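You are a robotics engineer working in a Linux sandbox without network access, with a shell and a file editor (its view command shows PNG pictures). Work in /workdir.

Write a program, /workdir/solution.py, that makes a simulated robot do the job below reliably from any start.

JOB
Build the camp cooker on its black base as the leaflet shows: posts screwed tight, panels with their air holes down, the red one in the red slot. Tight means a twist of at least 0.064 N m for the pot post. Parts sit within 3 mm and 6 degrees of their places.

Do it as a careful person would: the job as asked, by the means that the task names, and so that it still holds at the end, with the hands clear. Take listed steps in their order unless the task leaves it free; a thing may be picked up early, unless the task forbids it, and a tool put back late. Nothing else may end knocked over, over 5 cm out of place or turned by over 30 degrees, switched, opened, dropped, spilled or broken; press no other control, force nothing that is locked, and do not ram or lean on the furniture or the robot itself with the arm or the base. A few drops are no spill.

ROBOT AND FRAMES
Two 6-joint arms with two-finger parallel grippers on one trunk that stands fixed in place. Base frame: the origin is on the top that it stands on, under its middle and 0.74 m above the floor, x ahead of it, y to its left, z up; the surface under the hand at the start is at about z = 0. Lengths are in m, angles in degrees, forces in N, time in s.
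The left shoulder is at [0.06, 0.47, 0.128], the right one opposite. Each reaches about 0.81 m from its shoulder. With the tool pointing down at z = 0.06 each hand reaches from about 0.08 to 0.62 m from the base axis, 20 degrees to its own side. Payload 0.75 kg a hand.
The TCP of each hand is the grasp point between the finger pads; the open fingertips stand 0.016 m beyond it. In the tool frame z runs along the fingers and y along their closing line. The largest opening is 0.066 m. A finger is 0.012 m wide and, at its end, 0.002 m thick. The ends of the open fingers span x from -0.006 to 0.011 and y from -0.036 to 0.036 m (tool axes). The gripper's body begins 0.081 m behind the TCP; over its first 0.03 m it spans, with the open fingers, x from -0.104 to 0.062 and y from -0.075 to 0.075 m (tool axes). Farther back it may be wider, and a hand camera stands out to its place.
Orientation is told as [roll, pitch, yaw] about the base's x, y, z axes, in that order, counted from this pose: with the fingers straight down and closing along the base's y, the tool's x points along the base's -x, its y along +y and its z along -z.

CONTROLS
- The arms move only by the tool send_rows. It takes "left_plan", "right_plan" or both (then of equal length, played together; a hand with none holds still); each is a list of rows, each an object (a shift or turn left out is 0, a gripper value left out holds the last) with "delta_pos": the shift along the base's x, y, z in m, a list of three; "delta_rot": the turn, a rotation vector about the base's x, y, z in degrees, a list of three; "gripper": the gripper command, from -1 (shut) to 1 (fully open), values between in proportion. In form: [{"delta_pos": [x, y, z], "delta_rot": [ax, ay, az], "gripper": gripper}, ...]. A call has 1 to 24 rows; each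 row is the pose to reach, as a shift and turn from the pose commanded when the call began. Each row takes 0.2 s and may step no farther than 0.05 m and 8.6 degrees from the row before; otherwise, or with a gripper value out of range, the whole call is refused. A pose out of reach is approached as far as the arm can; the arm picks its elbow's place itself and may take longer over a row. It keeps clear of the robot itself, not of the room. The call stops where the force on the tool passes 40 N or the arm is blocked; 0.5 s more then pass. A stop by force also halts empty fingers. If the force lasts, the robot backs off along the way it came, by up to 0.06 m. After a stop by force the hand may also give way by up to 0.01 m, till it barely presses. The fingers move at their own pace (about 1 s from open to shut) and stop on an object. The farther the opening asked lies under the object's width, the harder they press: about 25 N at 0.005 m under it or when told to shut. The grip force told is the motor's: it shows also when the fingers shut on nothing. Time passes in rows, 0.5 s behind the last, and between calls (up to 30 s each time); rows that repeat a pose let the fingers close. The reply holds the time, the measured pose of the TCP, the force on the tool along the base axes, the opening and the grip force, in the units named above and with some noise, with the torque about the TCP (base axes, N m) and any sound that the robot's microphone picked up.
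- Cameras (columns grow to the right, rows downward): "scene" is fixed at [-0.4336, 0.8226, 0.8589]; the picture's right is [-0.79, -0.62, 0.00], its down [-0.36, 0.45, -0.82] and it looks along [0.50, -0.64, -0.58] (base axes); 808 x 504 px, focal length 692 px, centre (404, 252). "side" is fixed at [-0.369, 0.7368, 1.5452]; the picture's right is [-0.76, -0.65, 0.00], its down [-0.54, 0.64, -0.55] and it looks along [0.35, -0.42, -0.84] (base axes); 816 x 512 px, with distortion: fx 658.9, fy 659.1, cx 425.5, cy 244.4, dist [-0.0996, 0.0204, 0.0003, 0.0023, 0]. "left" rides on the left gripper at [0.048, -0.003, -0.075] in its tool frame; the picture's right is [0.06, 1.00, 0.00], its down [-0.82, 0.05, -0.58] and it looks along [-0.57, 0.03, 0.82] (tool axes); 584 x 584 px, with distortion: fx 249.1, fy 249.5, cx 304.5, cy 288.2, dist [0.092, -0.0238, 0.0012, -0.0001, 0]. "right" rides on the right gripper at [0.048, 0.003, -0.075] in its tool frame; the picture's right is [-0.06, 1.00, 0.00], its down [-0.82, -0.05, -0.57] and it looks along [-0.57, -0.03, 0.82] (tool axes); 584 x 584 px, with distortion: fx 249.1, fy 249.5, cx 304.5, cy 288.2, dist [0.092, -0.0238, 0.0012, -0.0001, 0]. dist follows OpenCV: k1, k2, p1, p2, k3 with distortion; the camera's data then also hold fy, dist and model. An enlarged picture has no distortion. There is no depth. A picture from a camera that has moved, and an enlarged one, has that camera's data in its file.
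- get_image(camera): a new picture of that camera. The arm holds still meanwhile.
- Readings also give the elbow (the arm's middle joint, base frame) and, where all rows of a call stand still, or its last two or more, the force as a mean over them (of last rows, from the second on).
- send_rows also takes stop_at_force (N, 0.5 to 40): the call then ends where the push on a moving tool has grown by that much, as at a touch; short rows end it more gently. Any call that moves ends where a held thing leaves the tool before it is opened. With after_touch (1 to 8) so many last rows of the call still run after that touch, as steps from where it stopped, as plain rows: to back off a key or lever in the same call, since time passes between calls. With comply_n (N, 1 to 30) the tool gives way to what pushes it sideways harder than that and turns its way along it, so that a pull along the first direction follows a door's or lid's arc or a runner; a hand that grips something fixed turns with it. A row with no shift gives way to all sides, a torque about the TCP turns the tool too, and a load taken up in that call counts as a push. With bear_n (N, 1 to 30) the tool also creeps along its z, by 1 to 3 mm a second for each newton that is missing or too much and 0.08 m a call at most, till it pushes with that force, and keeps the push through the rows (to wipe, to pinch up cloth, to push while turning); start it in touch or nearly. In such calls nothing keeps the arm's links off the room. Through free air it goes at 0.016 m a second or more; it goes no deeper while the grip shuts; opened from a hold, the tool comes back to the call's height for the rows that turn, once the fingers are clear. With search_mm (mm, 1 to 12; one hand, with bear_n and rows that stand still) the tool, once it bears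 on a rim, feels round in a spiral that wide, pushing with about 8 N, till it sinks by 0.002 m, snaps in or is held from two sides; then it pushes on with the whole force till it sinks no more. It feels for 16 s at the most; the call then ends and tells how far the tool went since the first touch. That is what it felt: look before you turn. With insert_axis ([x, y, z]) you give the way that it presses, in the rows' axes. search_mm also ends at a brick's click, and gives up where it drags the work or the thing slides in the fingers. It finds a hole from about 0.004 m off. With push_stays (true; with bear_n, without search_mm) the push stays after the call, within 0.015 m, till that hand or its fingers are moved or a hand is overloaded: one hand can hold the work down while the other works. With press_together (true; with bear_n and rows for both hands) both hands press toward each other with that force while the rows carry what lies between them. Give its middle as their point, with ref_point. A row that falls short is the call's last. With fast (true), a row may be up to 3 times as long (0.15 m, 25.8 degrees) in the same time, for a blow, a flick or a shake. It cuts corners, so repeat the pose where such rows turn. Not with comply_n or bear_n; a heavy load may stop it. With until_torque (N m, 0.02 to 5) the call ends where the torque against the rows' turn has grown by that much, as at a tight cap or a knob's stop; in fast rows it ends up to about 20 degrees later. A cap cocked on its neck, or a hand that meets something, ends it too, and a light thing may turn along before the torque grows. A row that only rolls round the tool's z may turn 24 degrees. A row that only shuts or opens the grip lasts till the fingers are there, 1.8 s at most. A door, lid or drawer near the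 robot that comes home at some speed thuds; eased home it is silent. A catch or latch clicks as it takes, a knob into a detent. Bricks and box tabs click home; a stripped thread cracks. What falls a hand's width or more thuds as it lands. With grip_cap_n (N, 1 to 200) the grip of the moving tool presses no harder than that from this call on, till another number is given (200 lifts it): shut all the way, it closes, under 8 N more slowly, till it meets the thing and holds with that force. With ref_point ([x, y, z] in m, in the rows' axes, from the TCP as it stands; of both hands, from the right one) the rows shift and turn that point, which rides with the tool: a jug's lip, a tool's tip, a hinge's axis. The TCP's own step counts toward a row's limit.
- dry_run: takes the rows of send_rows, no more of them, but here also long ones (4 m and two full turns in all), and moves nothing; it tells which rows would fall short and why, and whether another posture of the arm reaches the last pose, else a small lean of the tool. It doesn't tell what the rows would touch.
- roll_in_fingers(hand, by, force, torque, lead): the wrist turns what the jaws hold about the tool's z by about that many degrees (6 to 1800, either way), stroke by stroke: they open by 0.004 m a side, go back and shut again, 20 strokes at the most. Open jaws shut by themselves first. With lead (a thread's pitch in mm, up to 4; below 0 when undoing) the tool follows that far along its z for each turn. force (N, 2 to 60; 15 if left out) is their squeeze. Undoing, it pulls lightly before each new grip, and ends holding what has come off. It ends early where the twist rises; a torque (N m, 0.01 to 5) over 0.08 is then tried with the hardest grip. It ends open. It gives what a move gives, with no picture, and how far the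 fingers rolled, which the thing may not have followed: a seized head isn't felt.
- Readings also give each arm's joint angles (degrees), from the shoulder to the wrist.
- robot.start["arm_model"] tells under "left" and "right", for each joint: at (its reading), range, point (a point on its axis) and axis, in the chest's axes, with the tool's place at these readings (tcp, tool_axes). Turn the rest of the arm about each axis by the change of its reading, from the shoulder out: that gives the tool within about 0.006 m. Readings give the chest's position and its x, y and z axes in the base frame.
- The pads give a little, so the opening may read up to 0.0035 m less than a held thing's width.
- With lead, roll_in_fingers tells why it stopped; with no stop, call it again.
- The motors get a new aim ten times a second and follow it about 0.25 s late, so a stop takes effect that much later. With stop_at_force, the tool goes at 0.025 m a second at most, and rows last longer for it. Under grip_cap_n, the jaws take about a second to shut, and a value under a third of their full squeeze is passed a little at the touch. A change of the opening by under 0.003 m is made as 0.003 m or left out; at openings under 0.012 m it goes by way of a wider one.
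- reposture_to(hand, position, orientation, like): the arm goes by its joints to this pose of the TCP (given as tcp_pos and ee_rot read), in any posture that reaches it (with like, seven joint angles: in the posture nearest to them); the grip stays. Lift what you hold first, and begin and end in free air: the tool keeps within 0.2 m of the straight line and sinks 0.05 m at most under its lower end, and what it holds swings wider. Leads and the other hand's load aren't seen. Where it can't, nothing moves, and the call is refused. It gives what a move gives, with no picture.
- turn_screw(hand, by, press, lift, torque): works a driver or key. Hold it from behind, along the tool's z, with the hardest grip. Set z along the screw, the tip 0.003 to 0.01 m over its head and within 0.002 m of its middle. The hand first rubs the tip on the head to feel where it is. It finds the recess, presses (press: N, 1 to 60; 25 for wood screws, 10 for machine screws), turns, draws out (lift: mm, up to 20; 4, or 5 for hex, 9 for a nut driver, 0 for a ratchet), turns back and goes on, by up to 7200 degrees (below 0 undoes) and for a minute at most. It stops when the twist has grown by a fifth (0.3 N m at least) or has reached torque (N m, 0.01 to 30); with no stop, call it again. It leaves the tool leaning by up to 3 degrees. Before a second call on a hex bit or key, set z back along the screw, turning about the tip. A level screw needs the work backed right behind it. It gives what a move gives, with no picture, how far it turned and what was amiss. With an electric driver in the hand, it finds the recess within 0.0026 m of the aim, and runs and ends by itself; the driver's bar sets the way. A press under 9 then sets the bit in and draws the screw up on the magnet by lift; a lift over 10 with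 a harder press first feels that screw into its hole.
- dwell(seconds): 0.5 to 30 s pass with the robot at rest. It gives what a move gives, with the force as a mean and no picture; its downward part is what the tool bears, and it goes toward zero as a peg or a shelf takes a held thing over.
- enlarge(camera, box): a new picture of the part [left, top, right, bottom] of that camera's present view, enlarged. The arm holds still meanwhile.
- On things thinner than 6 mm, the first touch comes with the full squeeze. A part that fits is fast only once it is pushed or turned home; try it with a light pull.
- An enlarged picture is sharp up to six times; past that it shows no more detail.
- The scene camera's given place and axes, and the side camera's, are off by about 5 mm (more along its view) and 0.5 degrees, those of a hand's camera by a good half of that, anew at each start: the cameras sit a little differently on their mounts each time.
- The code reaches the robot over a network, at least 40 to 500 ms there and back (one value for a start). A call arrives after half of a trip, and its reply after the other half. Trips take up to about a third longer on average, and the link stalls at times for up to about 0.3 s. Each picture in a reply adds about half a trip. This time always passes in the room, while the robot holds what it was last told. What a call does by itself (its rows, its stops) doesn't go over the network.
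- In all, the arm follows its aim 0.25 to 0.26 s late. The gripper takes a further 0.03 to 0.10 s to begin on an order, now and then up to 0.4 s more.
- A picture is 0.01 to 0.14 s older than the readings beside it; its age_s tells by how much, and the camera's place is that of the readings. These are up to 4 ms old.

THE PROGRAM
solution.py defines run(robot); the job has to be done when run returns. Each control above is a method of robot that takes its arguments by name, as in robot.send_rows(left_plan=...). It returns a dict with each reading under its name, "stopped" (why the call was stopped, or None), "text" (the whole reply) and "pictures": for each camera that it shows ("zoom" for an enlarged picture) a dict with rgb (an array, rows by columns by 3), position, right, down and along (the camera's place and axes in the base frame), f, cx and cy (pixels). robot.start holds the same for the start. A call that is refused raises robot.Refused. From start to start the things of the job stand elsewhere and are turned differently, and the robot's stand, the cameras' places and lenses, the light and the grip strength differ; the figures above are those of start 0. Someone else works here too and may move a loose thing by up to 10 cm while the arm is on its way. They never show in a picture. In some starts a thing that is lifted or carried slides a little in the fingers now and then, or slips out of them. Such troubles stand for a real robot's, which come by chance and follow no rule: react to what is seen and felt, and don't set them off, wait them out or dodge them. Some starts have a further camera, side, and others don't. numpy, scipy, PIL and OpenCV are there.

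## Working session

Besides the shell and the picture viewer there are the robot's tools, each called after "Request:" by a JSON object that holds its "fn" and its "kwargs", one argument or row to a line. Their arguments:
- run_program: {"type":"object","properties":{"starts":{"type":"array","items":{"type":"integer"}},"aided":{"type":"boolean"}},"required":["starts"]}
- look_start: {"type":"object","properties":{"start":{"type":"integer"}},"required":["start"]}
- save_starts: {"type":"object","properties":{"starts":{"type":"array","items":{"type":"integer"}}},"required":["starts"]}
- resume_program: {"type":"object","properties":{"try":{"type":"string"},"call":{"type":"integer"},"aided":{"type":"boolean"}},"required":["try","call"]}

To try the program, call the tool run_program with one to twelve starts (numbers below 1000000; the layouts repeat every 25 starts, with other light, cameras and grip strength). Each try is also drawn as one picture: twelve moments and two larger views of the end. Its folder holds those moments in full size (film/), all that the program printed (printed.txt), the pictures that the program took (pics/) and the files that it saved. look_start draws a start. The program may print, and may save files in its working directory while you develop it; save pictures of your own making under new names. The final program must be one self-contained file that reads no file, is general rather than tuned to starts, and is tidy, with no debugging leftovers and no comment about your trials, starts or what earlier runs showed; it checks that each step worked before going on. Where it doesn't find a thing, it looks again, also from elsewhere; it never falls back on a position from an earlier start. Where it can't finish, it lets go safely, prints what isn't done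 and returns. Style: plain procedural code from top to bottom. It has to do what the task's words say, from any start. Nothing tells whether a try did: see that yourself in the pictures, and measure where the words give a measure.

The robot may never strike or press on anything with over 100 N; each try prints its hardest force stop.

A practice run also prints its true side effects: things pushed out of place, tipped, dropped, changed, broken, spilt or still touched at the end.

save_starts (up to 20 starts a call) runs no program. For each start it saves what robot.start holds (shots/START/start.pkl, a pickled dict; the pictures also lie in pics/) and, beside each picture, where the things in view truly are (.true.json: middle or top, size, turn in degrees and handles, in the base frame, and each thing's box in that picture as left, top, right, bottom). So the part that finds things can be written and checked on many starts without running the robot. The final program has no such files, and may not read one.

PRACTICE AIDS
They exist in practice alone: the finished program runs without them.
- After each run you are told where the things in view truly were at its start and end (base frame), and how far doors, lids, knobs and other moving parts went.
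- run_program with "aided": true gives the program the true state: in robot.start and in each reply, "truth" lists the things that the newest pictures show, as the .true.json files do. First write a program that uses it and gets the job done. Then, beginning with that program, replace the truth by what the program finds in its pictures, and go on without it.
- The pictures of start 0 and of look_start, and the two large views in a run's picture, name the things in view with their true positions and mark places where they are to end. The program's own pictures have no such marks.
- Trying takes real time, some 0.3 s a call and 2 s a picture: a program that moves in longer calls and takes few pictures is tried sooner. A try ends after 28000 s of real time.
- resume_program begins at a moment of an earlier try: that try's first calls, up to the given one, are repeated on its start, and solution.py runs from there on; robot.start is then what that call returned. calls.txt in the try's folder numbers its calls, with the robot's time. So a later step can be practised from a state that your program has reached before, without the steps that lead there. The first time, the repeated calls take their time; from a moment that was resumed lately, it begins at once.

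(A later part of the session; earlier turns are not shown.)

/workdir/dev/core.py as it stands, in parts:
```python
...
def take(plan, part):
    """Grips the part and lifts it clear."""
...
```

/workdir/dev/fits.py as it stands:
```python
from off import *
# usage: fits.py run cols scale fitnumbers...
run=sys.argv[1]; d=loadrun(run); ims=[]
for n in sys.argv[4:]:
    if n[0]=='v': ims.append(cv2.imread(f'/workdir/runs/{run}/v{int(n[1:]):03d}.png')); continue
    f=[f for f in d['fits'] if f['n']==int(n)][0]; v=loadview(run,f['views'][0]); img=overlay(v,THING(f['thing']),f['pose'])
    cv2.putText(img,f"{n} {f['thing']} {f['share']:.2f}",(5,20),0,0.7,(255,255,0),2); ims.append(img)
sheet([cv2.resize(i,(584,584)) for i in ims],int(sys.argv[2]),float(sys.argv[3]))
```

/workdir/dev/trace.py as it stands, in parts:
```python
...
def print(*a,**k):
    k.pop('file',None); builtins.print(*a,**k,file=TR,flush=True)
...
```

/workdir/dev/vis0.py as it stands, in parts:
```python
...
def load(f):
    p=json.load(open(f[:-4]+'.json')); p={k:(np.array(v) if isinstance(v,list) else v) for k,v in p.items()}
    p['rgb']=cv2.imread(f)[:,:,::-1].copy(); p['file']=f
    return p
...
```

Request:
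{"fn": "run_program", "kwargs": {
  "starts": [100,103,105,106,109,113,120,123],
  "aided": true
}}

```text
start 100: the program ran to its end; ended at 1093 s after 653 calls; force stops 0; side effects: none; picture: runs/032_start100/film.png
truly, at the start (base frame, m): priming pan middle [0.163, -0.089, 0.013], turned 28.0 degrees; red can stove middle [0.43, -0.22, 0.032], turned -90.0 degrees; copper filler cover middle [0.34, -0.22, 0.018], turned -90.0 degrees; pot ring middle [0.222, -0.367, 0.02], turned 100.0 degrees; blue brew pot middle [0.41, -0.36, 0.044], turned -90.0 degrees; blue brew lid middle [0.194, 0.307, 0.024], turned -151.0 degrees; low windscreen panel middle [0.4, 0.1, 0.032], turned 0.0 degrees; tall windscreen panel middle [0.4, 0.147, 0.052], turned 0.0 degrees; tall windscreen panel middle [0.4, 0.192, 0.052], turned 0.0 degrees; tall windscreen panel middle [0.4, 0.237, 0.052], turned 0.0 degrees; tall windscreen panel middle [0.4, 0.282, 0.052], turned 0.0 degrees; tall windscreen panel middle [0.4, 0.327, 0.052], turned 0.0 degrees; pot post middle [0.265, 0.095, 0.051], turned -90.0 degrees; pot post middle [0.265, 0.15, 0.051], turned -90.0 degrees; pot post middle [0.265, 0.205, 0.051], turned -90.0 degrees; cooker base middle [0.335, -0.055, 0.02], turned -90.0 degrees
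truly, at the end (base frame, m): priming pan middle [0.334, -0.056, 0.027], turned -23.0 degrees; red can stove middle [0.334, -0.055, 0.044], turned -118.0 degrees; copper filler cover middle [0.335, -0.055, 0.07], turned -104.0 degrees; pot ring middle [0.333, -0.056, 0.1], turned 151.0 degrees; blue brew pot middle [0.41, -0.359, 0.044], turned -90.0 degrees; blue brew lid middle [0.194, 0.307, 0.024], turned -151.0 degrees; low windscreen panel middle [0.4, 0.1, 0.032], turned 0.0 degrees; tall windscreen panel middle [0.373, -0.123, 0.062], turned 32.0 degrees; tall windscreen panel middle [0.37, 0.013, 0.062], turned -28.0 degrees; tall windscreen panel middle [0.296, -0.124, 0.062], turned 152.0 degrees; tall windscreen panel middle [0.4, 0.284, 0.051], turned 0.0 degrees; tall windscreen panel middle [0.411, -0.054, 0.062], turned -88.0 degrees; pot post middle [0.311, -0.097, 0.061], turned -119.0 degrees; pot post middle [0.38, -0.055, 0.061], turned -73.0 degrees; pot post middle [0.309, -0.016, 0.061], turned -88.0 degrees; cooker base middle [0.333, -0.056, 0.02], turned -89.0 degrees
missing ['tall panel', 'tall panel', 'red panel']
 look_for tall panel c549 t917 None
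   found [392.5 204.4 9.0] tilt 0
 look_for tall panel c615 t1021 None
STOPPED at 14 tall panel at 120 degrees c653 t1093 Trouble('the tall panel was not found')

start 103: the program ran to its end; ended at 1156 s after 731 calls; force stops 0; side effects: none; picture: runs/032_start103/film.png
truly, at the start (base frame, m): priming pan middle [0.272, -0.223, 0.017], turned -90.0 degrees; red can stove middle [0.43, -0.22, 0.032], turned -90.0 degrees; copper filler cover middle [0.345, -0.244, 0.018], turned 39.0 degrees; pot ring middle [0.236, -0.33, 0.02], turned 2.0 degrees; blue brew pot middle [0.41, -0.36, 0.044], turned -90.0 degrees; blue brew lid middle [0.228, 0.334, 0.024], turned -90.0 degrees; low windscreen panel middle [0.4, 0.1, 0.032], turned 0.0 degrees; tall windscreen panel middle [0.4, 0.147, 0.052], turned 0.0 degrees; tall windscreen panel middle [0.4, 0.192, 0.052], turned 0.0 degrees; tall windscreen panel middle [0.4, 0.237, 0.052], turned 0.0 degrees; tall windscreen panel middle [0.4, 0.282, 0.052], turned 0.0 degrees; tall windscreen panel middle [0.4, 0.327, 0.052], turned 0.0 degrees; pot post middle [0.265, 0.095, 0.051], turned -90.0 degrees; pot post middle [0.265, 0.15, 0.051], turned -90.0 degrees; pot post middle [0.265, 0.205, 0.051], turned -90.0 degrees; cooker base middle [0.335, -0.055, 0.02], turned -90.0 degrees
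truly, at the end (base frame, m): priming pan middle [0.332, -0.055, 0.027], turned -90.0 degrees; red can stove middle [0.333, -0.054, 0.044], turned -14.0 degrees; copper filler cover middle [0.332, -0.054, 0.07], turned 85.0 degrees; pot ring middle [0.333, -0.057, 0.1], turned 31.0 degrees; blue brew pot middle [0.41, -0.359, 0.044], turned -90.0 degrees; blue brew lid middle [0.228, 0.334, 0.024], turned -90.0 degrees; low windscreen panel middle [0.4, 0.1, 0.032], turned 0.0 degrees; tall windscreen panel middle [0.373, -0.124, 0.062], turned -149.0 degrees; tall windscreen panel middle [0.295, -0.124, 0.062], turned 151.0 degrees; tall windscreen panel middle [0.411, -0.056, 0.062], turned -89.0 degrees; tall windscreen panel middle [0.371, 0.012, 0.062], turned -29.0 degrees; tall windscreen panel middle [0.293, 0.011, 0.062], turned -149.0 degrees; pot post middle [0.31, -0.097, 0.061], turned -126.0 degrees; pot post middle [0.38, -0.056, 0.061], turned -58.0 degrees; pot post middle [0.309, -0.016, 0.061], turned -132.0 degrees; cooker base middle [0.333, -0.056, 0.02], turned -89.0 degrees
missing ['tall panel', 'red panel']
 look_for tall panel c636 t994 None
   found [399.7 344.8 9.0] tilt 0
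 look_for red panel c692 t1087 None
STOPPED at 15 red panel c731 t1156 Trouble('the red panel was not found')

start 105: the program ran to its end; ended at 463 s after 228 calls; force stops 0; side effects: cooker post1 is still touched; picture: runs/032_start105/film.png
truly, at the start (base frame, m): priming pan middle [0.173, -0.096, 0.015], turned -22.0 degrees; red can stove middle [0.43, -0.17, 0.032], turned -90.0 degrees; copper filler cover middle [0.361, -0.147, 0.018], turned -99.0 degrees; pot ring middle [0.16, -0.241, 0.017], turned -80.0 degrees; blue brew pot middle [0.41, -0.309, 0.044], turned -90.0 degrees; blue brew lid middle [0.251, 0.375, 0.024], turned -100.0 degrees; low windscreen panel middle [0.4, 0.15, 0.032], turned 0.0 degrees; tall windscreen panel middle [0.4, 0.198, 0.052], turned 0.0 degrees; tall windscreen panel middle [0.4, 0.243, 0.052], turned 0.0 degrees; tall windscreen panel middle [0.4, 0.288, 0.052], turned 0.0 degrees; tall windscreen panel middle [0.4, 0.333, 0.052], turned 0.0 degrees; tall windscreen panel middle [0.4, 0.378, 0.052], turned 0.0 degrees; pot post middle [0.265, 0.145, 0.051], turned -90.0 degrees; pot post middle [0.265, 0.2, 0.051], turned -90.0 degrees; pot post middle [0.265, 0.255, 0.051], turned -90.0 degrees; cooker base middle [0.335, -0.005, 0.02], turned -90.0 degrees
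truly, at the end (base frame, m): priming pan middle [0.172, -0.096, 0.015], turned -22.0 degrees; red can stove middle [0.43, -0.17, 0.032], turned -90.0 degrees; copper filler cover middle [0.361, -0.147, 0.018], turned -99.0 degrees; pot ring middle [0.16, -0.241, 0.017], turned -80.0 degrees; blue brew pot middle [0.41, -0.309, 0.044], turned -90.0 degrees; blue brew lid middle [0.251, 0.375, 0.024], turned -100.0 degrees; low windscreen panel middle [0.4, 0.15, 0.032], turned 0.0 degrees; tall windscreen panel middle [0.4, 0.2, 0.051], turned 0.0 degrees; tall windscreen panel middle [0.4, 0.245, 0.051], turned 0.0 degrees; tall windscreen panel middle [0.4, 0.29, 0.051], turned 0.0 degrees; tall windscreen panel middle [0.4, 0.335, 0.051], turned 0.0 degrees; tall windscreen panel middle [0.4, 0.38, 0.051], turned 0.0 degrees; pot post middle [0.337, -0.049, 0.061], turned -99.0 degrees; pot post middle [0.401, 0.0, 0.062], turned -126.0 degrees; pot post middle [0.326, 0.031, 0.065], turned -98.0 degrees; cooker base middle [0.355, -0.006, 0.02], turned -83.0 degrees
missing ['tall panel', 'tall panel']
STOPPED at 4 tightening the post at 0 degrees c228 t463 Lost('the post is not in the fingers')

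start 106: the program ran to its end; ended at 1428 s after 954 calls; force stops 0; side effects: none; picture: runs/032_start106/film.png
truly, at the start (base frame, m): priming pan middle [0.178, -0.029, 0.015], turned -57.0 degrees; red can stove middle [0.409, -0.221, 0.032], turned -108.0 degrees; copper filler cover middle [0.34, -0.22, 0.018], turned -90.0 degrees; pot ring middle [0.229, -0.395, 0.02], turned -68.0 degrees; blue brew pot middle [0.41, -0.359, 0.044], turned -90.0 degrees; blue brew lid middle [0.249, 0.339, 0.024], turned -126.0 degrees; low windscreen panel middle [0.4, 0.1, 0.032], turned 0.0 degrees; tall windscreen panel middle [0.4, 0.148, 0.052], turned 0.0 degrees; tall windscreen panel middle [0.4, 0.193, 0.052], turned 0.0 degrees; tall windscreen panel middle [0.4, 0.238, 0.052], turned 0.0 degrees; tall windscreen panel middle [0.4, 0.283, 0.052], turned 0.0 degrees; tall windscreen panel middle [0.4, 0.328, 0.052], turned 0.0 degrees; pot post middle [0.265, 0.095, 0.051], turned -90.0 degrees; pot post middle [0.265, 0.15, 0.051], turned -90.0 degrees; pot post middle [0.265, 0.205, 0.051], turned -90.0 degrees; cooker base middle [0.335, -0.055, 0.02], turned -90.0 degrees
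truly, at the end (base frame, m): priming pan middle [0.331, -0.057, 0.027], turned 46.0 degrees; red can stove middle [0.329, -0.056, 0.044], turned -26.0 degrees; copper filler cover middle [0.331, -0.055, 0.07], turned -43.0 degrees; pot ring middle [0.331, -0.058, 0.1], turned -89.0 degrees; blue brew pot middle [0.41, -0.359, 0.044], turned -90.0 degrees; blue brew lid middle [0.249, 0.339, 0.024], turned -126.0 degrees; low windscreen panel middle [0.4, 0.1, 0.032], turned 0.0 degrees; tall windscreen panel middle [0.374, -0.128, 0.061], turned -149.0 degrees; tall windscreen panel middle [0.291, 0.009, 0.062], turned -148.0 degrees; tall windscreen panel middle [0.294, -0.126, 0.062], turned 152.0 degrees; tall windscreen panel middle [0.41, -0.056, 0.062], turned -88.0 degrees; tall windscreen panel middle [0.369, 0.011, 0.062], turned -28.0 degrees; pot post middle [0.309, -0.099, 0.061], turned -122.0 degrees; pot post middle [0.379, -0.056, 0.061], turned -80.0 degrees; pot post middle [0.307, -0.017, 0.061], turned -88.0 degrees; cooker base middle [0.332, -0.057, 0.02], turned -89.0 degrees
missing ['tall panel', 'red panel']
 look_for tall panel c875 t1287 None
   found [396.8 208.1 9.0] tilt 0
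 look_for red panel c915 t1358 None
STOPPED at 15 red panel c954 t1428 Trouble('the red panel was not found')

start 109: the program ran to its end; ended at 270 s after 126 calls; force stops 0; side effects: none; picture: runs/032_start109/film.png
truly, at the start (base frame, m): priming pan middle [0.159, -0.032, 0.013], turned -82.0 degrees; red can stove middle [0.43, -0.22, 0.032], turned -90.0 degrees; copper filler cover middle [0.34, -0.22, 0.018], turned -90.0 degrees; pot ring middle [0.201, -0.371, 0.02], turned -82.0 degrees; blue brew pot middle [0.41, -0.359, 0.044], turned -90.0 degrees; blue brew lid middle [0.24, 0.328, 0.024], turned -169.0 degrees; low windscreen panel middle [0.4, 0.1, 0.032], turned 0.0 degrees; tall windscreen panel middle [0.4, 0.148, 0.052], turned 0.0 degrees; tall windscreen panel middle [0.4, 0.193, 0.052], turned 0.0 degrees; tall windscreen panel middle [0.4, 0.238, 0.052], turned 0.0 degrees; tall windscreen panel middle [0.4, 0.283, 0.052], turned 0.0 degrees; tall windscreen panel middle [0.4, 0.328, 0.052], turned 0.0 degrees; pot post middle [0.265, 0.095, 0.051], turned -90.0 degrees; pot post middle [0.265, 0.15, 0.051], turned -90.0 degrees; pot post middle [0.265, 0.205, 0.051], turned -90.0 degrees; cooker base middle [0.335, -0.055, 0.02], turned -90.0 degrees
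truly, at the end (base frame, m): priming pan middle [0.159, -0.032, 0.013], turned -81.0 degrees; red can stove middle [0.43, -0.22, 0.032], turned -90.0 degrees; copper filler cover middle [0.34, -0.22, 0.018], turned -90.0 degrees; pot ring middle [0.201, -0.371, 0.02], turned -82.0 degrees; blue brew pot middle [0.41, -0.359, 0.044], turned -90.0 degrees; blue brew lid middle [0.24, 0.328, 0.024], turned -169.0 degrees; low windscreen panel middle [0.4, 0.1, 0.032], turned 0.0 degrees; tall windscreen panel middle [0.4, 0.148, 0.052], turned 0.0 degrees; tall windscreen panel middle [0.4, 0.193, 0.052], turned 0.0 degrees; tall windscreen panel middle [0.4, 0.238, 0.052], turned 0.0 degrees; tall windscreen panel middle [0.4, 0.283, 0.052], turned 0.0 degrees; tall windscreen panel middle [0.4, 0.328, 0.052], turned 0.0 degrees; pot post middle [0.312, -0.096, 0.065], turned -108.0 degrees; pot post middle [0.265, 0.15, 0.051], turned -90.0 degrees; pot post middle [0.265, 0.205, 0.051], turned -90.0 degrees; cooker base middle [0.335, -0.055, 0.02], turned -90.0 degrees
missing ['red panel']
 look_for post c82 t187 [ 0.31 -0.09  0.06]
STOPPED at 0 post at -120 degrees c126 t270 Trouble('the post was not found')

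start 113: the program ran to its end; ended at 1515 s after 736 calls; force stops 0; side effects: none; picture: runs/032_start113/film.png
truly, at the start (base frame, m): priming pan middle [0.25, -0.17, 0.017], turned -90.0 degrees; red can stove middle [0.411, -0.197, 0.032], turned -168.0 degrees; copper filler cover middle [0.34, -0.17, 0.018], turned -90.0 degrees; pot ring middle [0.235, -0.31, 0.02], turned 85.0 degrees; blue brew pot middle [0.41, -0.309, 0.044], turned -90.0 degrees; blue brew lid middle [0.231, 0.441, 0.02], turned -41.0 degrees; low windscreen panel middle [0.4, 0.15, 0.032], turned 0.0 degrees; tall windscreen panel middle [0.4, 0.198, 0.052], turned 0.0 degrees; tall windscreen panel middle [0.4, 0.243, 0.052], turned 0.0 degrees; tall windscreen panel middle [0.4, 0.288, 0.052], turned 0.0 degrees; tall windscreen panel middle [0.4, 0.333, 0.052], turned 0.0 degrees; tall windscreen panel middle [0.4, 0.378, 0.052], turned 0.0 degrees; pot post middle [0.265, 0.145, 0.051], turned -90.0 degrees; pot post middle [0.265, 0.2, 0.051], turned -90.0 degrees; pot post middle [0.265, 0.255, 0.051], turned -90.0 degrees; cooker base middle [0.335, -0.005, 0.02], turned -90.0 degrees
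truly, at the end (base frame, m): priming pan middle [0.336, -0.008, 0.027], turned -115.0 degrees; red can stove middle [0.336, -0.007, 0.044], turned -65.0 degrees; copper filler cover middle [0.336, -0.007, 0.07], turned -107.0 degrees; pot ring middle [0.334, -0.009, 0.1], turned 148.0 degrees; blue brew pot middle [0.41, -0.31, 0.044], turned -90.0 degrees; blue brew lid middle [0.231, 0.442, 0.02], turned -41.0 degrees; low windscreen panel middle [0.4, 0.15, 0.032], turned 0.0 degrees; tall windscreen panel middle [0.372, -0.077, 0.062], turned 29.0 degrees; tall windscreen panel middle [0.294, -0.075, 0.062], turned -31.0 degrees; tall windscreen panel middle [0.413, -0.011, 0.062], turned -91.0 degrees; tall windscreen panel middle [0.376, 0.057, 0.062], turned -31.0 degrees; tall windscreen panel middle [0.4, 0.379, 0.051], turned 0.0 degrees; pot post middle [0.311, -0.049, 0.061], turned -105.0 degrees; pot post middle [0.382, -0.01, 0.061], turned 154.0 degrees; pot post middle [0.313, 0.033, 0.061], turned -120.0 degrees; checked dish towel middle [0.636, 0.452, 0.024], its own corners [[0.645, 0.32, 0.001], [0.587, 0.419, 0.001], [0.707, 0.568, 0.001], [0.688, 0.412, 0.014]], 19% lying open
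missing ['tall panel', 'red panel']
 look_for tall panel c698 t1426 None
STOPPED at 14 tall panel at 120 degrees c736 t1514 Trouble('the tall panel was not found')

start 120: the program ran to its end; ended at 1020 s after 511 calls; force stops 0; side effects: cooker panel2 is still touched; picture: runs/032_start120/film.png
truly, at the start (base frame, m): priming pan middle [0.182, -0.201, 0.016], turned -111.0 degrees; red can stove middle [0.438, -0.252, 0.032], turned -68.0 degrees; copper filler cover middle [0.459, -0.116, 0.018], turned -170.0 degrees; pot ring middle [0.229, -0.367, 0.02], turned 71.0 degrees; blue brew pot middle [0.41, -0.36, 0.044], turned -90.0 degrees; blue brew lid middle [0.19, 0.294, 0.024], turned 37.0 degrees; low windscreen panel middle [0.4, 0.1, 0.032], turned 0.0 degrees; tall windscreen panel middle [0.4, 0.147, 0.052], turned 0.0 degrees; tall windscreen panel middle [0.4, 0.192, 0.052], turned 0.0 degrees; tall windscreen panel middle [0.4, 0.237, 0.052], turned 0.0 degrees; tall windscreen panel middle [0.4, 0.282, 0.052], turned 0.0 degrees; tall windscreen panel middle [0.4, 0.327, 0.052], turned 0.0 degrees; pot post middle [0.265, 0.095, 0.051], turned -90.0 degrees; pot post middle [0.265, 0.15, 0.051], turned -90.0 degrees; pot post middle [0.265, 0.205, 0.051], turned -90.0 degrees; cooker base middle [0.335, -0.055, 0.02], turned -90.0 degrees
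truly, at the end (base frame, m): priming pan middle [0.335, -0.056, 0.027], turned -154.0 degrees; red can stove middle [0.336, -0.057, 0.044], turned -108.0 degrees; copper filler cover middle [0.335, -0.057, 0.07], turned -107.0 degrees; pot ring middle [0.335, -0.057, 0.1], turned 150.0 degrees; blue brew pot middle [0.41, -0.359, 0.044], turned -90.0 degrees; blue brew lid middle [0.19, 0.294, 0.024], turned 37.0 degrees; low windscreen panel middle [0.4, 0.1, 0.032], turned 0.0 degrees; tall windscreen panel middle [0.374, -0.123, 0.062], turned -149.0 degrees; tall windscreen panel middle [0.298, -0.122, 0.074], turned 150.0 degrees; tall windscreen panel middle [0.4, 0.24, 0.051], turned 0.0 degrees; tall windscreen panel middle [0.4, 0.285, 0.051], turned 0.0 degrees; tall windscreen panel middle [0.4, 0.33, 0.051], turned 0.0 degrees; pot post middle [0.311, -0.097, 0.061], turned -119.0 degrees; pot post middle [0.381, -0.056, 0.061], turned -58.0 degrees; pot post middle [0.311, -0.015, 0.061], turned -104.0 degrees; cooker base middle [0.334, -0.056, 0.02], turned -90.0 degrees
missing ['ring', 'tall panel', 'red panel']
 look_for pan c282 t605 [ 0.19 -0.19  0.  ]
   found [190.2 -192.3 7.4] tilt 15
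 look_for ring c349 t728 None
   found [239.9 -356.9 9.4] tilt 1
STOPPED at 11 tall panel at -120 degrees c511 t1020 Trouble('the left hand cannot reach [ 0.29 -0.11  0.12]')

start 123: the program ran to its end; ended at 1294 s after 649 calls; force stops 0; side effects: none; picture: runs/032_start123/film.png
truly, at the start (base frame, m): priming pan middle [0.177, 0.084, 0.015], turned -178.0 degrees; red can stove middle [0.421, -0.256, 0.032], turned 166.0 degrees; copper filler cover middle [0.34, -0.22, 0.018], turned -90.0 degrees; pot ring middle [0.238, -0.34, 0.02], turned 94.0 degrees; blue brew pot middle [0.41, -0.359, 0.044], turned -90.0 degrees; blue brew lid middle [0.219, 0.351, 0.024], turned -116.0 degrees; low windscreen panel middle [0.4, 0.1, 0.032], turned 0.0 degrees; tall windscreen panel middle [0.4, 0.148, 0.052], turned 0.0 degrees; tall windscreen panel middle [0.4, 0.193, 0.052], turned 0.0 degrees; tall windscreen panel middle [0.4, 0.238, 0.052], turned 0.0 degrees; tall windscreen panel middle [0.4, 0.283, 0.052], turned 0.0 degrees; tall windscreen panel middle [0.4, 0.328, 0.052], turned 0.0 degrees; pot post middle [0.265, 0.095, 0.051], turned -90.0 degrees; pot post middle [0.265, 0.15, 0.051], turned -90.0 degrees; pot post middle [0.265, 0.205, 0.051], turned -90.0 degrees; cooker base middle [0.335, -0.055, 0.02], turned -90.0 degrees
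truly, at the end (base frame, m): priming pan middle [0.335, -0.056, 0.027], turned 139.0 degrees; red can stove middle [0.334, -0.057, 0.044], turned 105.0 degrees; copper filler cover middle [0.335, -0.058, 0.07], turned -106.0 degrees; pot ring middle [0.335, -0.056, 0.1], turned 149.0 degrees; blue brew pot middle [0.41, -0.359, 0.044], turned -90.0 degrees; blue brew lid middle [0.219, 0.351, 0.024], turned -116.0 degrees; low windscreen panel middle [0.4, 0.1, 0.032], turned 0.0 degrees; tall windscreen panel middle [0.372, -0.125, 0.062], turned -150.0 degrees; tall windscreen panel middle [0.295, -0.123, 0.062], turned 150.0 degrees; tall windscreen panel middle [0.412, -0.057, 0.062], turned 90.0 degrees; tall windscreen panel middle [0.374, 0.011, 0.062], turned -30.0 degrees; tall windscreen panel middle [0.297, 0.012, 0.062], turned -150.0 degrees; pot post middle [0.31, -0.097, 0.061], turned -122.0 degrees; pot post middle [0.381, -0.057, 0.061], turned -61.0 degrees; pot post middle [0.311, -0.015, 0.061], turned -108.0 degrees; cooker base middle [0.334, -0.056, 0.02], turned -91.0 degrees
missing ['tall panel', 'red panel']
 look_for tall panel c548 t1090 None
   found [412.7 331.2 9.0] tilt 0
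 look_for red panel c610 t1209 None
STOPPED at 15 red panel c649 t1293 Trouble('the red panel was not found')
```

```bash
cd /workdir; for s in 100 103 106 113 120 123; do echo == $s $(grep real runs/032_start$s/trace.txt); python3 - $s <<'Q'
import sys,re
L=open(f'/workdir/runs/032_start{sys.argv[1]}/trace.txt').read().split('\n'); out=''
for l in L:
    if l.startswith('== '): out+='\n'+l[3:].replace('tall panel at','T').replace(' degrees','').replace('tightening the post at','S')+':'
    elif l.startswith(' take'): w=l.split(); out+=' take('+[x for x in w if x in('left','right')][0][0]+w[-1]+')'
    elif l.startswith(' release'): out+=' rel'
    elif l.startswith(' seated'): out+=' '+l.split()[1][0]
    elif l.startswith(' plan_wedge'): out+=' W'+l.split()[3][0]
    elif l.startswith('   firm'): w=l.split(); out+=' '+('+' if w[1]=='True' else '')+w[5]
    elif l.startswith('   creep') : pass
    elif ' base share' in l: out+='.'
    elif l and l[0] not in ' #' and not l.startswith('real'): out+=' <'+l[:50]+'>'
print('\n'.join(x[:210] for x in out.split('\n') if x[:2] in('T ',) or '<' in x or 'F' in x or x.count('.')>9))
Q
done
```

```text
== 100 real 1383 cpu 118
................ <missing ['tall panel', 'tall panel', 'red panel']>
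T -60 c361 t637: take(l0). rel. T take(r0). rel. T 2.4 Wr.. +0.2. T +0.4 +0.4 +0.4
T -120 c429 t749: take(l30). rel. T 9.2 Wr.. -8.9. 8.8. -9.0. 9.0. -8.9. -8.1. +-0.2. T +0.0 +0.0 +0.0
T 0 c506 t853: take(l30).. rel. T -9.0 Wr.. +-0.3. T +0.1 +0.1 +0.1
T 60 c549 t917: take(l10). rel. T -2.6 Wl.. 8.7. 9.1. +0.2. T +0.2 +0.2 +0.2
T 120 c615 t1021: <STOPPED at 14 tall panel at 120 degrees c653 t1093> <Traceback (most recent call last):> <<run_path>.Trouble: the tall panel was not found>
== 103 real 1502 cpu 128
................. <missing ['tall panel', 'red panel']>
stove c295 t532: take(r18)...... rel.. F take(r18)...... rel. T
T -60 c460 t725: take(l0). rel. T take(r10). rel. T -6.3 Wr.. +0.2. T +0.1 +0.1 +0.1
T -120 c521 t818: take(l30). rel. T -8.8 Wr.. +0.1. T +-0.2 +-0.2 +-0.2
T 0 c559 t884: take(l30). rel. T -0.4 Wr.. -9.0. +-0.1. T +0.4 +0.4 +0.4
T 60 c603 t947: take(l10). rel. T -0.1 Wl.. +0.2. T +0.2 +0.2 +0.2
T 120 c636 t994: take(l0). rel. T -3.6 Wl.. +0.3. T +-0.1 +-0.1 +-0.1
red panel c692 t1087: <STOPPED at 15 red panel c731 t1156 Trouble('the re> <Traceback (most recent call last):> <<run_path>.Trouble: the red panel was not found>
== 106 real 1836 cpu 136
................ <missing ['tall panel', 'red panel']>
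stove c296 t538: take(r18)...... rel.. F take(r18)...... rel.. F take(r18)........... rel.. F take(r18).. rel. T
cover c537 t805: take(r0). rel.. F take(r0). rel.. F take(r0). rel.. F take(r0). rel.. F take(r0). rel. T
T -60 c691 t1014: take(l0). rel. T take(r10). rel. T 9.0 Wr.. +-0.2. T +-0.0 +-0.0 +-0.0
T -120 c747 t1100: take(l30). rel. T -8.9 Wr.. +-0.7. T +-0.1 +-0.1 +-0.1
T 0 c788 t1169: take(l30). rel. T 9.0 Wr.. -9.1. +0.1. T +-0.1 +-0.1 +-0.1
T 60 c831 t1232: take(l10). rel. T 2.5 Wl.. -9.0. +0.1. T +0.0 +0.0 +0.0
T 120 c875 t1287: take(l0). rel. T +-0.2 +-0.2 +-0.2 +-0.2
red panel c915 t1358: <STOPPED at 15 red panel c954 t1428 Trouble('the re> <Traceback (most recent call last):> <<run_path>.Trouble: the red panel was not found>
== 113 real 1748 cpu 110
................ <missing ['tall panel', 'red panel']>
cover c411 t866: take(r0). rel.. F take(l0).. rel.. F take(l0). rel. T
T -60 c516 t1072: take(l20). rel. T take(r0). rel. T -8.8 Wr.. -8.9. 8.5. +0.2. T +0.2 +0.2 +0.2
T -120 c586 t1206: take(l20). rel. T 0.5 Wr.. +0.2. T +0.2 +0.2 +0.2
T 0 c621 t1277: take(l20). rel. T -7.1 Wr.. +-0.0. T +0.1 +0.1 +0.1
T 60 c662 t1360: take(l0). rel. T -9.0 Wl.. +0.0. T +0.1 +0.1 +0.1
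T 120 c698 t1426: <STOPPED at 14 tall panel at 120 degrees c736 t1514> <Traceback (most recent call last):> <<run_path>.Trouble: the tall panel was not found>
== 120 real 1214 cpu 80
................. <missing ['ring', 'tall panel', 'red panel']>
pan c277 t593: take(r0) <the pan is not where it was> take(r0). rel. T
T -60 c392 t811: take(l0). rel. T take(r0).... rel. T -9.0 Wr.. -8.7. -8.9. 9.0. +0.2. T +0.1 +0.1 +0.1
T -120 c493 t978: take(l30). <the left hand cannot reach [ 0.29 -0.11  0.12]> <STOPPED at 11 tall panel at -120 degrees c511 t102> <Traceback (most recent call last):> <<run_path>.Trouble: the left hand cannot 
== 123 real 1534 cpu 117
................. <missing ['tall panel', 'red panel']>
T -60 c370 t757: take(l0). rel. T take(r0). rel. T 9.0 Wr.. +0.0. T +-0.1 +-0.1 +-0.1
T -120 c433 t874: take(l30). rel. T 9.2 Wr.. +-0.3. T +-0.2 +-0.2 +-0.2
T 0 c472 t954: take(l30). rel. T 8.9 Wr.. +-0.3. T +-0.1 +-0.1 +-0.1
T 60 c511 t1027: take(l10). rel. T -8.9 Wl.. +0.2. T +0.0 +0.0 +0.0
T 120 c548 t1090: take(l0). rel. T 0.3 Wl.. 6.7. +-0.0. T +0.0 +0.0 +0.0
red panel c610 t1209: <STOPPED at 15 red panel c649 t1293 Trouble('the re> <Traceback (most recent call last):> <<run_path>.Trouble: the red panel was not found>
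```

```bash
cd /workdir && awk '/== tightening the post at -120/{f=1} f' runs/032_start105/trace.txt | grep -vE 'grip  |File|~~|\^\^' | cut -c1-175 | tail -42; echo; awk '/ release/{f=1} f' runs/032_start109/trace.txt | head -12 | cut -c1-175
```

```text
   creep  c187 t381 off [1.2 0.2 -1.3 -0.1 1.7 -0.2] z 133.7 F [0.7 -0.3 -1.4]
      fit112 c188 v[62] base share 1.00 n 304 at [338.79  -1.2    9.18] tilt 0.1 d [-0.06  0.08 -0.28  0.06 -0.02  0.22]
      fit113 c189 v[63] post share 0.85 n 87 at [315.33 -42.09  20.39] tilt 0.3 d [-0.22 -0.31  2.38  0.12 -0.35 -0.  ]
   off_seat beside 0.5 above 1.2 tilt 0.3
 seated True c189 t381
   TRUTH post [-0.5 0.7 0.5] yaw -106.0 tilt 0 base [0.335, -0.005, 0.02] -90.0 panels []
## checkpoint 04 at call 189 clock 380.9
== tightening the post at 0 degrees c189 t381
      fit114 c192 v[64] base share 0.98 n 312 at [337.42  -1.27   8.49] tilt 0.1 d [ 0.09  0.01 -0.32  0.08 -0.06  0.02]
      fit115 c193 v[65] post share 0.90 n 94 at [384.57  -1.15  21.87] tilt 0.2 d [ 0.03  0.06 -0.24 -0.06 -0.    0.  ]
   off_seat beside 0.3 above -0.6 tilt 0.2
 seated True c193 t386
   TRUTH post [-0.0 0.0 0.5] yaw -74.0 tilt 0 base [0.335, -0.005, 0.02] -90.0 panels []
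   creep  c195 t391 off [0.6 0.8 1.2 0.1 0.3 0.2] z 87.6 F [-3.7 -5.6 -1.0]
   roll   c197 t395 to -155 at -154 off [-1.3 -1.2 -0.9 3.6 -2.4 0.1] open 30.0 F [2.5 4.5 -0.5] Mz 0.01
      fit116 c198 v[66] base share 0.94 n 255 at [338.59  -0.81   9.12] tilt 0.2 d [ 0.07 -0.12  0.16 -0.16 -0.   -0.02]
   settle c200 t398 off [4.1 6.3 0.3 2.1 -1.7 0.3] z 87.3 F [-2.7 -4.9 -1.1]
   roll   c202 t405 to 155 at 154 off [7.5 6.8 -0.9 2.9 0.2 -1.0] open 10.2 F [8.5 9.2 -1.7] Mz 0.04
   roll   c204 t412 to -155 at -154 off [5.4 4.0 -3.5 0.9 -0.9 -0.0] open 30.4 F [3.8 5.4 0.1] Mz -0.05
      fit117 c205 v[67] base share 0.46 n 112 at [340.57   1.68   8.97] tilt 0.2 d [ 0.04  0.23 -0.73 -0.17  0.04  0.87]
   settle c207 t415 off [0.6 1.9 1.2 0.6 -0.3 0.2] z 88.3 F [-3.3 -4.5 -1.5]
   roll   c209 t422 to 155 at 154 off [9.5 -9.3 0.4 -0.3 2.1 -1.9] open 14.2 F [-0.3 -4.5 2.3] Mz 0.06
   roll   c211 t428 to -155 at -154 off [1.2 -1.0 -0.1 -0.1 -0.1 0.0] open 30.4 F [3.6 4.4 0.2] Mz -0.06
      fit118 c212 v[68] base share 0.43 n 119 at [340.46  -0.73   8.97] tilt 0.1 d [-0.11  0.09 -0.48 -0.14  0.02  0.81]
   settle c213 t429 off [0.8 -1.2 0.5 -0.0 0.1 0.1] z 87.7 F [0.4 -0.6 -1.9]
   roll   c215 t437 to 155 at 154 off [9.1 -10.5 0.1 -0.3 2.2 -2.0] open 14.2 F [1.2 -3.6 1.2] Mz 0.05
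   roll   c217 t442 to -155 at -154 off [2.9 0.5 -0.8 -0.1 -0.1 -0.0] open 30.4 F [2.7 3.7 0.5] Mz -0.07
      fit119 c218 v[69] base share 0.43 n 117 at [341.28  -0.66   8.83] tilt 0.2 d [-0.09  0.28 -0.56 -0.16  0.01  0.  ]
   settle c220 t445 off [0.9 -0.8 -1.0 -0.1 0.1 0.1] z 86.2 F [5.3 4.2 0.6]
   roll   c222 t453 to 155 at 154 off [7.9 -11.8 -1.5 -0.6 2.1 -1.9] open 14.2 F [2.3 -4.1 0.4] Mz 0.04
   roll   c224 t458 to -155 at -154 off [-11.4 0.5 1.3 -0.9 0.8 1.0] open 31.0 F [-4.1 -2.9 2.5] Mz -0.26
      fit120 c225 v[70] base share 0.41 n 119 at [340.05  -1.15   9.03] tilt 0.1 d [ 0.09 -0.18  0.29 -0.14 -0.01  0.15]
   settle c227 t461 off [-8.8 2.6 1.7 -0.2 0.5 0.7] z 88.8 F [-11.6 -11.2 2.9]
STOPPED at 4 tightening the post at 0 degrees c228 t463 Lost('the post is not in the fingers')
Traceback (most recent call last):
<run_path>.Lost: the post is not in the fingers
real 597 cpu 55
```

```bash
cd /workdir && python3 - <<'Q'
import pickle,numpy as np
d=pickle.load(open('runs/032_start105/log.pkl','rb'))
for e in d['log']:
    if 194<=e['n']<=204 and e['name']=='send_rows': print(e['n'],[k for k in e['args']],e['r']['right_joint angles'],e['r']['right_tcp_pos'],e['r']['right_ee_rot'],[t for t in e['r']['text'].split('\n') if t.split(':')[0] not in e['r']][:2])
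print(d['start']['arm_model']['right']['range'])
Q
awk '/== tall panel at -120/{f=1} f' runs/032_start120/trace.txt | grep -vE 'grip  |File|~~|\^\^' | cut -c1-165 | head -36; awk '/== post at -120/{f=1} f' runs/032_start109/trace.txt | grep -vE 'examine' | head -40 | cut -c1-165
```

```text
194 ['right_plan'] [55.1, 46.0, 0.0, 38.6, -0.1, 94.5, 0.1] [0.3806, -0.012, 0.1218] [-0.1, -0.9, 54.9] []
195 ['right_plan'] [55.1, 51.3, 0.0, 35.0, 0.4, 94.2, -0.2] [0.3848, -0.0029, 0.0888] [0.4, 0.5, 55.3] []
196 ['right_plan'] [55.1, 51.3, 0.0, 34.9, 0.4, 94.2, -0.2] [0.3848, -0.0028, 0.0888] [0.4, 0.5, 55.3] []
197 ['right_plan', 'fast'] [55.3, 42.5, 0.0, 51.9, 0.1, 81.6, -154.3] [0.3779, -0.0095, 0.0863] [-1.9, 3.5, -150.5] []
199 ['right_plan'] [55.3, 43.9, 0.0, 48.8, 0.1, 85.2, -155.1] [0.3772, -0.0112, 0.0892] [-1.0, 1.9, -149.6] []
200 ['right_plan'] [55.3, 47.8, 0.0, 41.7, 0.0, 88.1, -155.1] [0.3847, -0.0012, 0.0883] [-0.9, 2.1, -149.7] []
201 ['right_plan', 'grip_cap_n'] [55.1, 47.8, 0.0, 41.7, -0.2, 88.1, -154.6] [0.387, -0.0024, 0.0882] [-0.8, 2.3, -150.3] []
202 ['right_plan', 'fast', 'until_torque'] [54.1, 49.3, 0.0, 39.1, 2.0, 89.7, 154.1] [0.3905, -0.0023, 0.0871] [-1.0, 2.5, -100.0] []
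203 ['right_plan'] [54.1, 49.4, 0.0, 39.0, 1.8, 90.0, 154.2] [0.3905, -0.0031, 0.0872] [-0.9, 2.2, -100.1] []
204 ['right_plan', 'fast'] [55.1, 49.3, 0.0, 39.5, -0.1, 90.2, -154.2] [0.3861, -0.0032, 0.0846] [-0.3, 0.8, -150.7] []
[[-175.0, 175.0], [-104.0, 70.0], [0.0, 0.0], [2.0, 178.0], [-175.0, 175.0], [-105.0, 126.0], [-175.0, 175.0]]
== tall panel at -120 degrees c493 t978
 take tall panel c493 t978 left cost 6.7 at [397.8 208.1 9.0] grip [0.0 0.0 77.0] lean 30
      fit239 c497 v[159] tall panel share 1.00 n 82 at [398.07 203.35   9.2 ] tilt 6.3 d [ 0.3  -4.8   0.2  -6.33 -0.17  0.13]
   creep  c498 t992 off [-0.7 -1.4 -1.3 -0.0 0.1 -0.1] z 91.6 F [0.3 -0.7 0.0]
   settle c500 t994 off [-0.8 -0.3 -1.4 -0.0 0.3 -0.2] z 91.5 F [2.3 -1.5 -0.8]
   creep  c502 t999 off [-0.1 1.1 -0.6 -0.2 0.1 0.1] z 122.3 F [0.7 -0.2 -1.9]
      fit240 c503 v[160] tall panel share 1.00 n 84 at [399.42 213.28  39.79] tilt 1.1 d [ 0.93  1.33  0.25  0.44 -1.08  0.01]
 put c503 t999 [-39.0 -67.5 10.0]
      fit241 c507 v[161] base share 0.82 n 62 at [337.96 -43.41   9.01] tilt 0.1 d [-0.18 -0.18 -0.2   0.01  0.06  0.16]
      fit242 c508 v[162] tall panel share 0.79 n 66 at [ 304.08 -113.08   53.27] tilt 2.7 d [ 1.47 -0.77  0.1  -0.84 -1.48 -0.  ]
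      fit243 c508 v[162] tall panel share 1.00 n 84 at [ 305.81 -114.02   50.63] tilt 3.4 d [ 3.2  -1.71 -2.54 -1.13 -2.07 -0.04]
   creep  c509 t1018 off [0.3 -0.1 -1.0 0.3 -0.1 -0.1] z 120.7 F [-0.4 0.6 -0.5]
   settle c509 t1018 off [0.5 0.3 -1.0 0.3 -0.1 -0.1] z 120.7 F [-0.4 0.6 -0.5]
   creep  c510 t1020 off [1.7 -0.4 7.3 -0.5 -0.4 -0.2] z 116.9 F [0.6 -3.2 4.3]
   off_seat beside 2.4 above 12.3 tilt 0.6
      fit244 c511 v[163] tall panel share 0.26 n 20 at [ 302.7  -113.35   31.34] tilt 0.6 d [-0.15 -0.35  0.03  0.03 -0.02 -0.01]
      fit245 c511 v[163] tall panel share 0.47 n 36 at [ 302.7  -115.35   31.45] tilt 2.0 d [-0.16 -2.35  0.13 -1.41 -0.22  0.04]
      fit246 c511 v[163] tall panel share 0.56 n 38 at [ 317.84 -123.84   34.45] tilt 12.4 d [ 14.99 -10.84   3.13  -6.76  -9.64   0.18]
   off_seat beside 19.9 above 15.3 tilt 12.4
the left hand cannot reach [ 0.29 -0.11  0.12]
STOPPED at 11 tall panel at -120 degrees c511 t1020 Trouble('the left hand cannot reach [ 0.29 -0.11  0.12]')
Traceback (most recent call last):
<run_path>.Trouble: the left hand cannot reach [ 0.29 -0.11  0.12]
real 1214 cpu 80
== post at -120 degrees c67 t126
 take post c67 t126 right cost 1.3 at [260.7 100.8 8.2] grip [0.0 0.0 56.0] lean 16
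   grip   c69 t160 36 -> 36.0 0.1N
      fit82 c71 v[31] post share 0.94 n 96 at [260.68 101.55   8.51] tilt 0.1 d [-0.01 -0.27  1.45  0.45 -0.13 -0.  ]
   creep  c72 t170 off [-1.1 1.1 -1.3 -0.0 -0.1 0.2] z 73.7 F [0.8 1.8 1.3]
   settle c75 t174 off [-0.1 -1.4 -2.4 -0.5 0.2 0.1] z 72.6 F [0.0 -0.1 -0.6]
   grip   c76 t176 0 -> 14.0 33.2N
   creep  c77 t178 off [0.3 -0.2 -1.2 0.1 0.0 0.1] z 103.8 F [0.1 0.7 -0.9]
      fit83 c78 v[32] post share 0.31 n 31 at [261.88 102.21  39.84] tilt 0.6 d [ 0.56 -0.5   0.1   0.05 -0.61 -0.1 ]
      fit84 c78 v[32] post share 0.41 n 41 at [262.1  103.27  33.44] tilt 4.5 d [ 0.78  0.55 -6.3   4.16 -1.38 -0.06]
      fit85 c78 v[32] post share 0.26 n 26 at [265.31 115.06  27.71] tilt 17.8 d [  3.99  12.34 -12.03  16.97  -5.04  -0.16]
 put c78 t178 [-23.5 -40.7 14.0]
      fit86 c80 v[33] base share 0.93 n 303 at [332.97 -47.65   8.96] tilt 0.1 d [0.03 0.03 0.08 0.06 0.   0.04]
the post is not in the fingers
   grip   c81 t186 21 -> 20.8 0.0N
 look_for post c82 t187 [ 0.31 -0.09  0.06]
   grip   c83 t189 66 -> 65.6 0.1N
      fit87 c87 v[35, 34] post share 0.00 n 0 at [184.9   32.93   7.68] tilt 6.9 d [0. 0. 0. 0. 0. 0.]
      fit88 c87 v[35, 34] post share 0.14 n 30 at [338.03 109.22   5.54] tilt 15.5 d [ 1.81 -0.42  0.1   0.24 -3.81 -0.96]
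      fit89 c87 v[35, 34] post share 0.30 n 33 at [398.63  53.62  15.63] tilt 12.4 d [-0.61 -1.65 -0.21 -0.37  1.01 -0.02]
      fit90 c87 v[35, 34] post share 0.15 n 31 at [324.88  69.71   2.37] tilt 9.5 d [ 1.36 -2.11 -0.44 -1.13 -0.67 -0.16]
      fit91 c87 v[35, 34] post share 0.35 n 71 at [263.59  95.54  13.27] tilt 10.5 d [ 0.76  0.17  0.62 -0.4   0.55 -0.  ]
      fit92 c87 v[34, 35] post share 0.20 n 21 at [ 316.71 -200.44   12.86] tilt 7.2 d [ 1.    2.52 -0.32  1.   -1.26  0.2 ]
   grip   c89 t205 66 -> 66.0 0.0N
   grip   c98 t220 66 -> 65.6 0.0N
      fit93 c106 v[36, 39, 40] post share 0.29 n 89 at [182.33 166.1   -5.62] tilt 5.7 d [-0.18 -1.72  0.27 -1.33  0.41  0.09]
      fit94 c106 v[39, 36, 40] post share 0.33 n 74 at [171.1  209.27  -1.55] tilt 2.2 d [-0.12 -3.32 -2.95 -3.28 -0.77  0.07]
      fit95 c106 v[38, 39, 40] post share 0.00 n 0 at [484. 482.   9.] tilt 0.0 d [0. 0. 0. 0. 0. 0.]
      fit96 c106 v[37, 41, 38] post share 0.52 n 108 at [510.19  86.88  22.58] tilt 6.4 d [ 1.38  0.52  2.77 -0.26 -2.36  0.26]
      fit97 c106 v[43, 42, 36] post share 0.19 n 37 at [ 192.95 -241.9    23.47] tilt 8.5 d [-0.1   0.    0.83 -0.34 -0.73 -0.09]
      fit98 c106 v[38, 39, 40] post share 0.00 n 0 at [508. 494.   9.] tilt 0.0 d [0. 0. 0. 0. 0. 0.]
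   grip   c108 t239 66 -> 66.0 0.1N
   grip   c118 t257 66 -> 65.6 0.1N
      fit99 c126 v[48, 51, 44] post share 0.26 n 80 at [ 192.39 -154.33   11.58] tilt 9.1 d [-0.11 -0.05 -1.33  1.25 -0.6  -0.13]
      fit100 c126 v[45, 46, 47] post share 0.00 n 0 at [525.68 203.19  14.49] tilt 13.6 d [0. 0. 0. 0. 0. 0.]
      fit101 c126 v[51, 48, 44] post share 0.35 n 90 at [ 177.16 -195.37    3.17] tilt 7.1 d [-0.73  0.36 -1.94  1.99  1.82 -0.33]
      fit102 c126 v[45, 46, 47] post share 0.33 n 69 at [488.19 215.01   0.32] tilt 12.8 d [ 0.1  -0.75 -2.26  0.95 -1.37  0.21]
      fit103 c126 v[45, 44, 47] post share 0.36 n 98 at [264.97 162.92  -1.38] tilt 6.4 d [-0.14  0.95 -2.68  0.73  0.75 -0.12]
      fit104 c126 v[45, 47, 46] post share 0.39 n 91 at [265.5  218.34   6.94] tilt 5.2 d [-0.03 -0.19  0.67  0.12 -0.91  0.04]
STOPPED at 0 post at -120 degrees c126 t270 Trouble('the post was not found')
```

```bash
cd /workdir && python3 dev/fits.py 032_start109 4 0.66 82 83 v32 v33 && cp tmp/m.png tmp/m1.png && python3 dev/fits.py 032_start120 4 0.66 243 v163 245 246 && python3 - <<'Q'
import cv2,numpy as np,pickle
cv2.imwrite('tmp/m.png',np.vstack([cv2.imread('tmp/m1.png'),cv2.imread('tmp/m.png')]))
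d=pickle.load(open('runs/032_start109/log.pkl','rb'))
for e in d['log']:
    if 75<=e['n']<=83: print(e['n'],e['name'],e['r']['clock'],e['r']['right_tcp_pos'],e['r']['right_gripper_width'],e['r']['right_finger_force'],[(t['centre'],t['tilt']) for t in e['r'].get('truth') or [] if 'post' in t['name'] and t['centre'][1]<.12],[t for t in e['r']['text'].split('\n') if t.split(':')[0] not in e['r']][:1])
Q
```

```text
75 send_rows 173.9 [0.266, 0.0942, 0.0722] 0.036 0.0 [([0.265, 0.095, 0.051], 0)] []
76 send_rows 175.6 [0.2665, 0.0954, 0.0729] 0.014 33.2 [([0.266, 0.095, 0.051], 1)] []
77 send_rows 177.9 [0.2666, 0.0953, 0.1034] 0.0152 0.2 [([0.265, 0.095, 0.051], 0)] []Traceback (most recent call last):
  File "<stdin>", line 5, in <module>
KeyError: 'clock'
```

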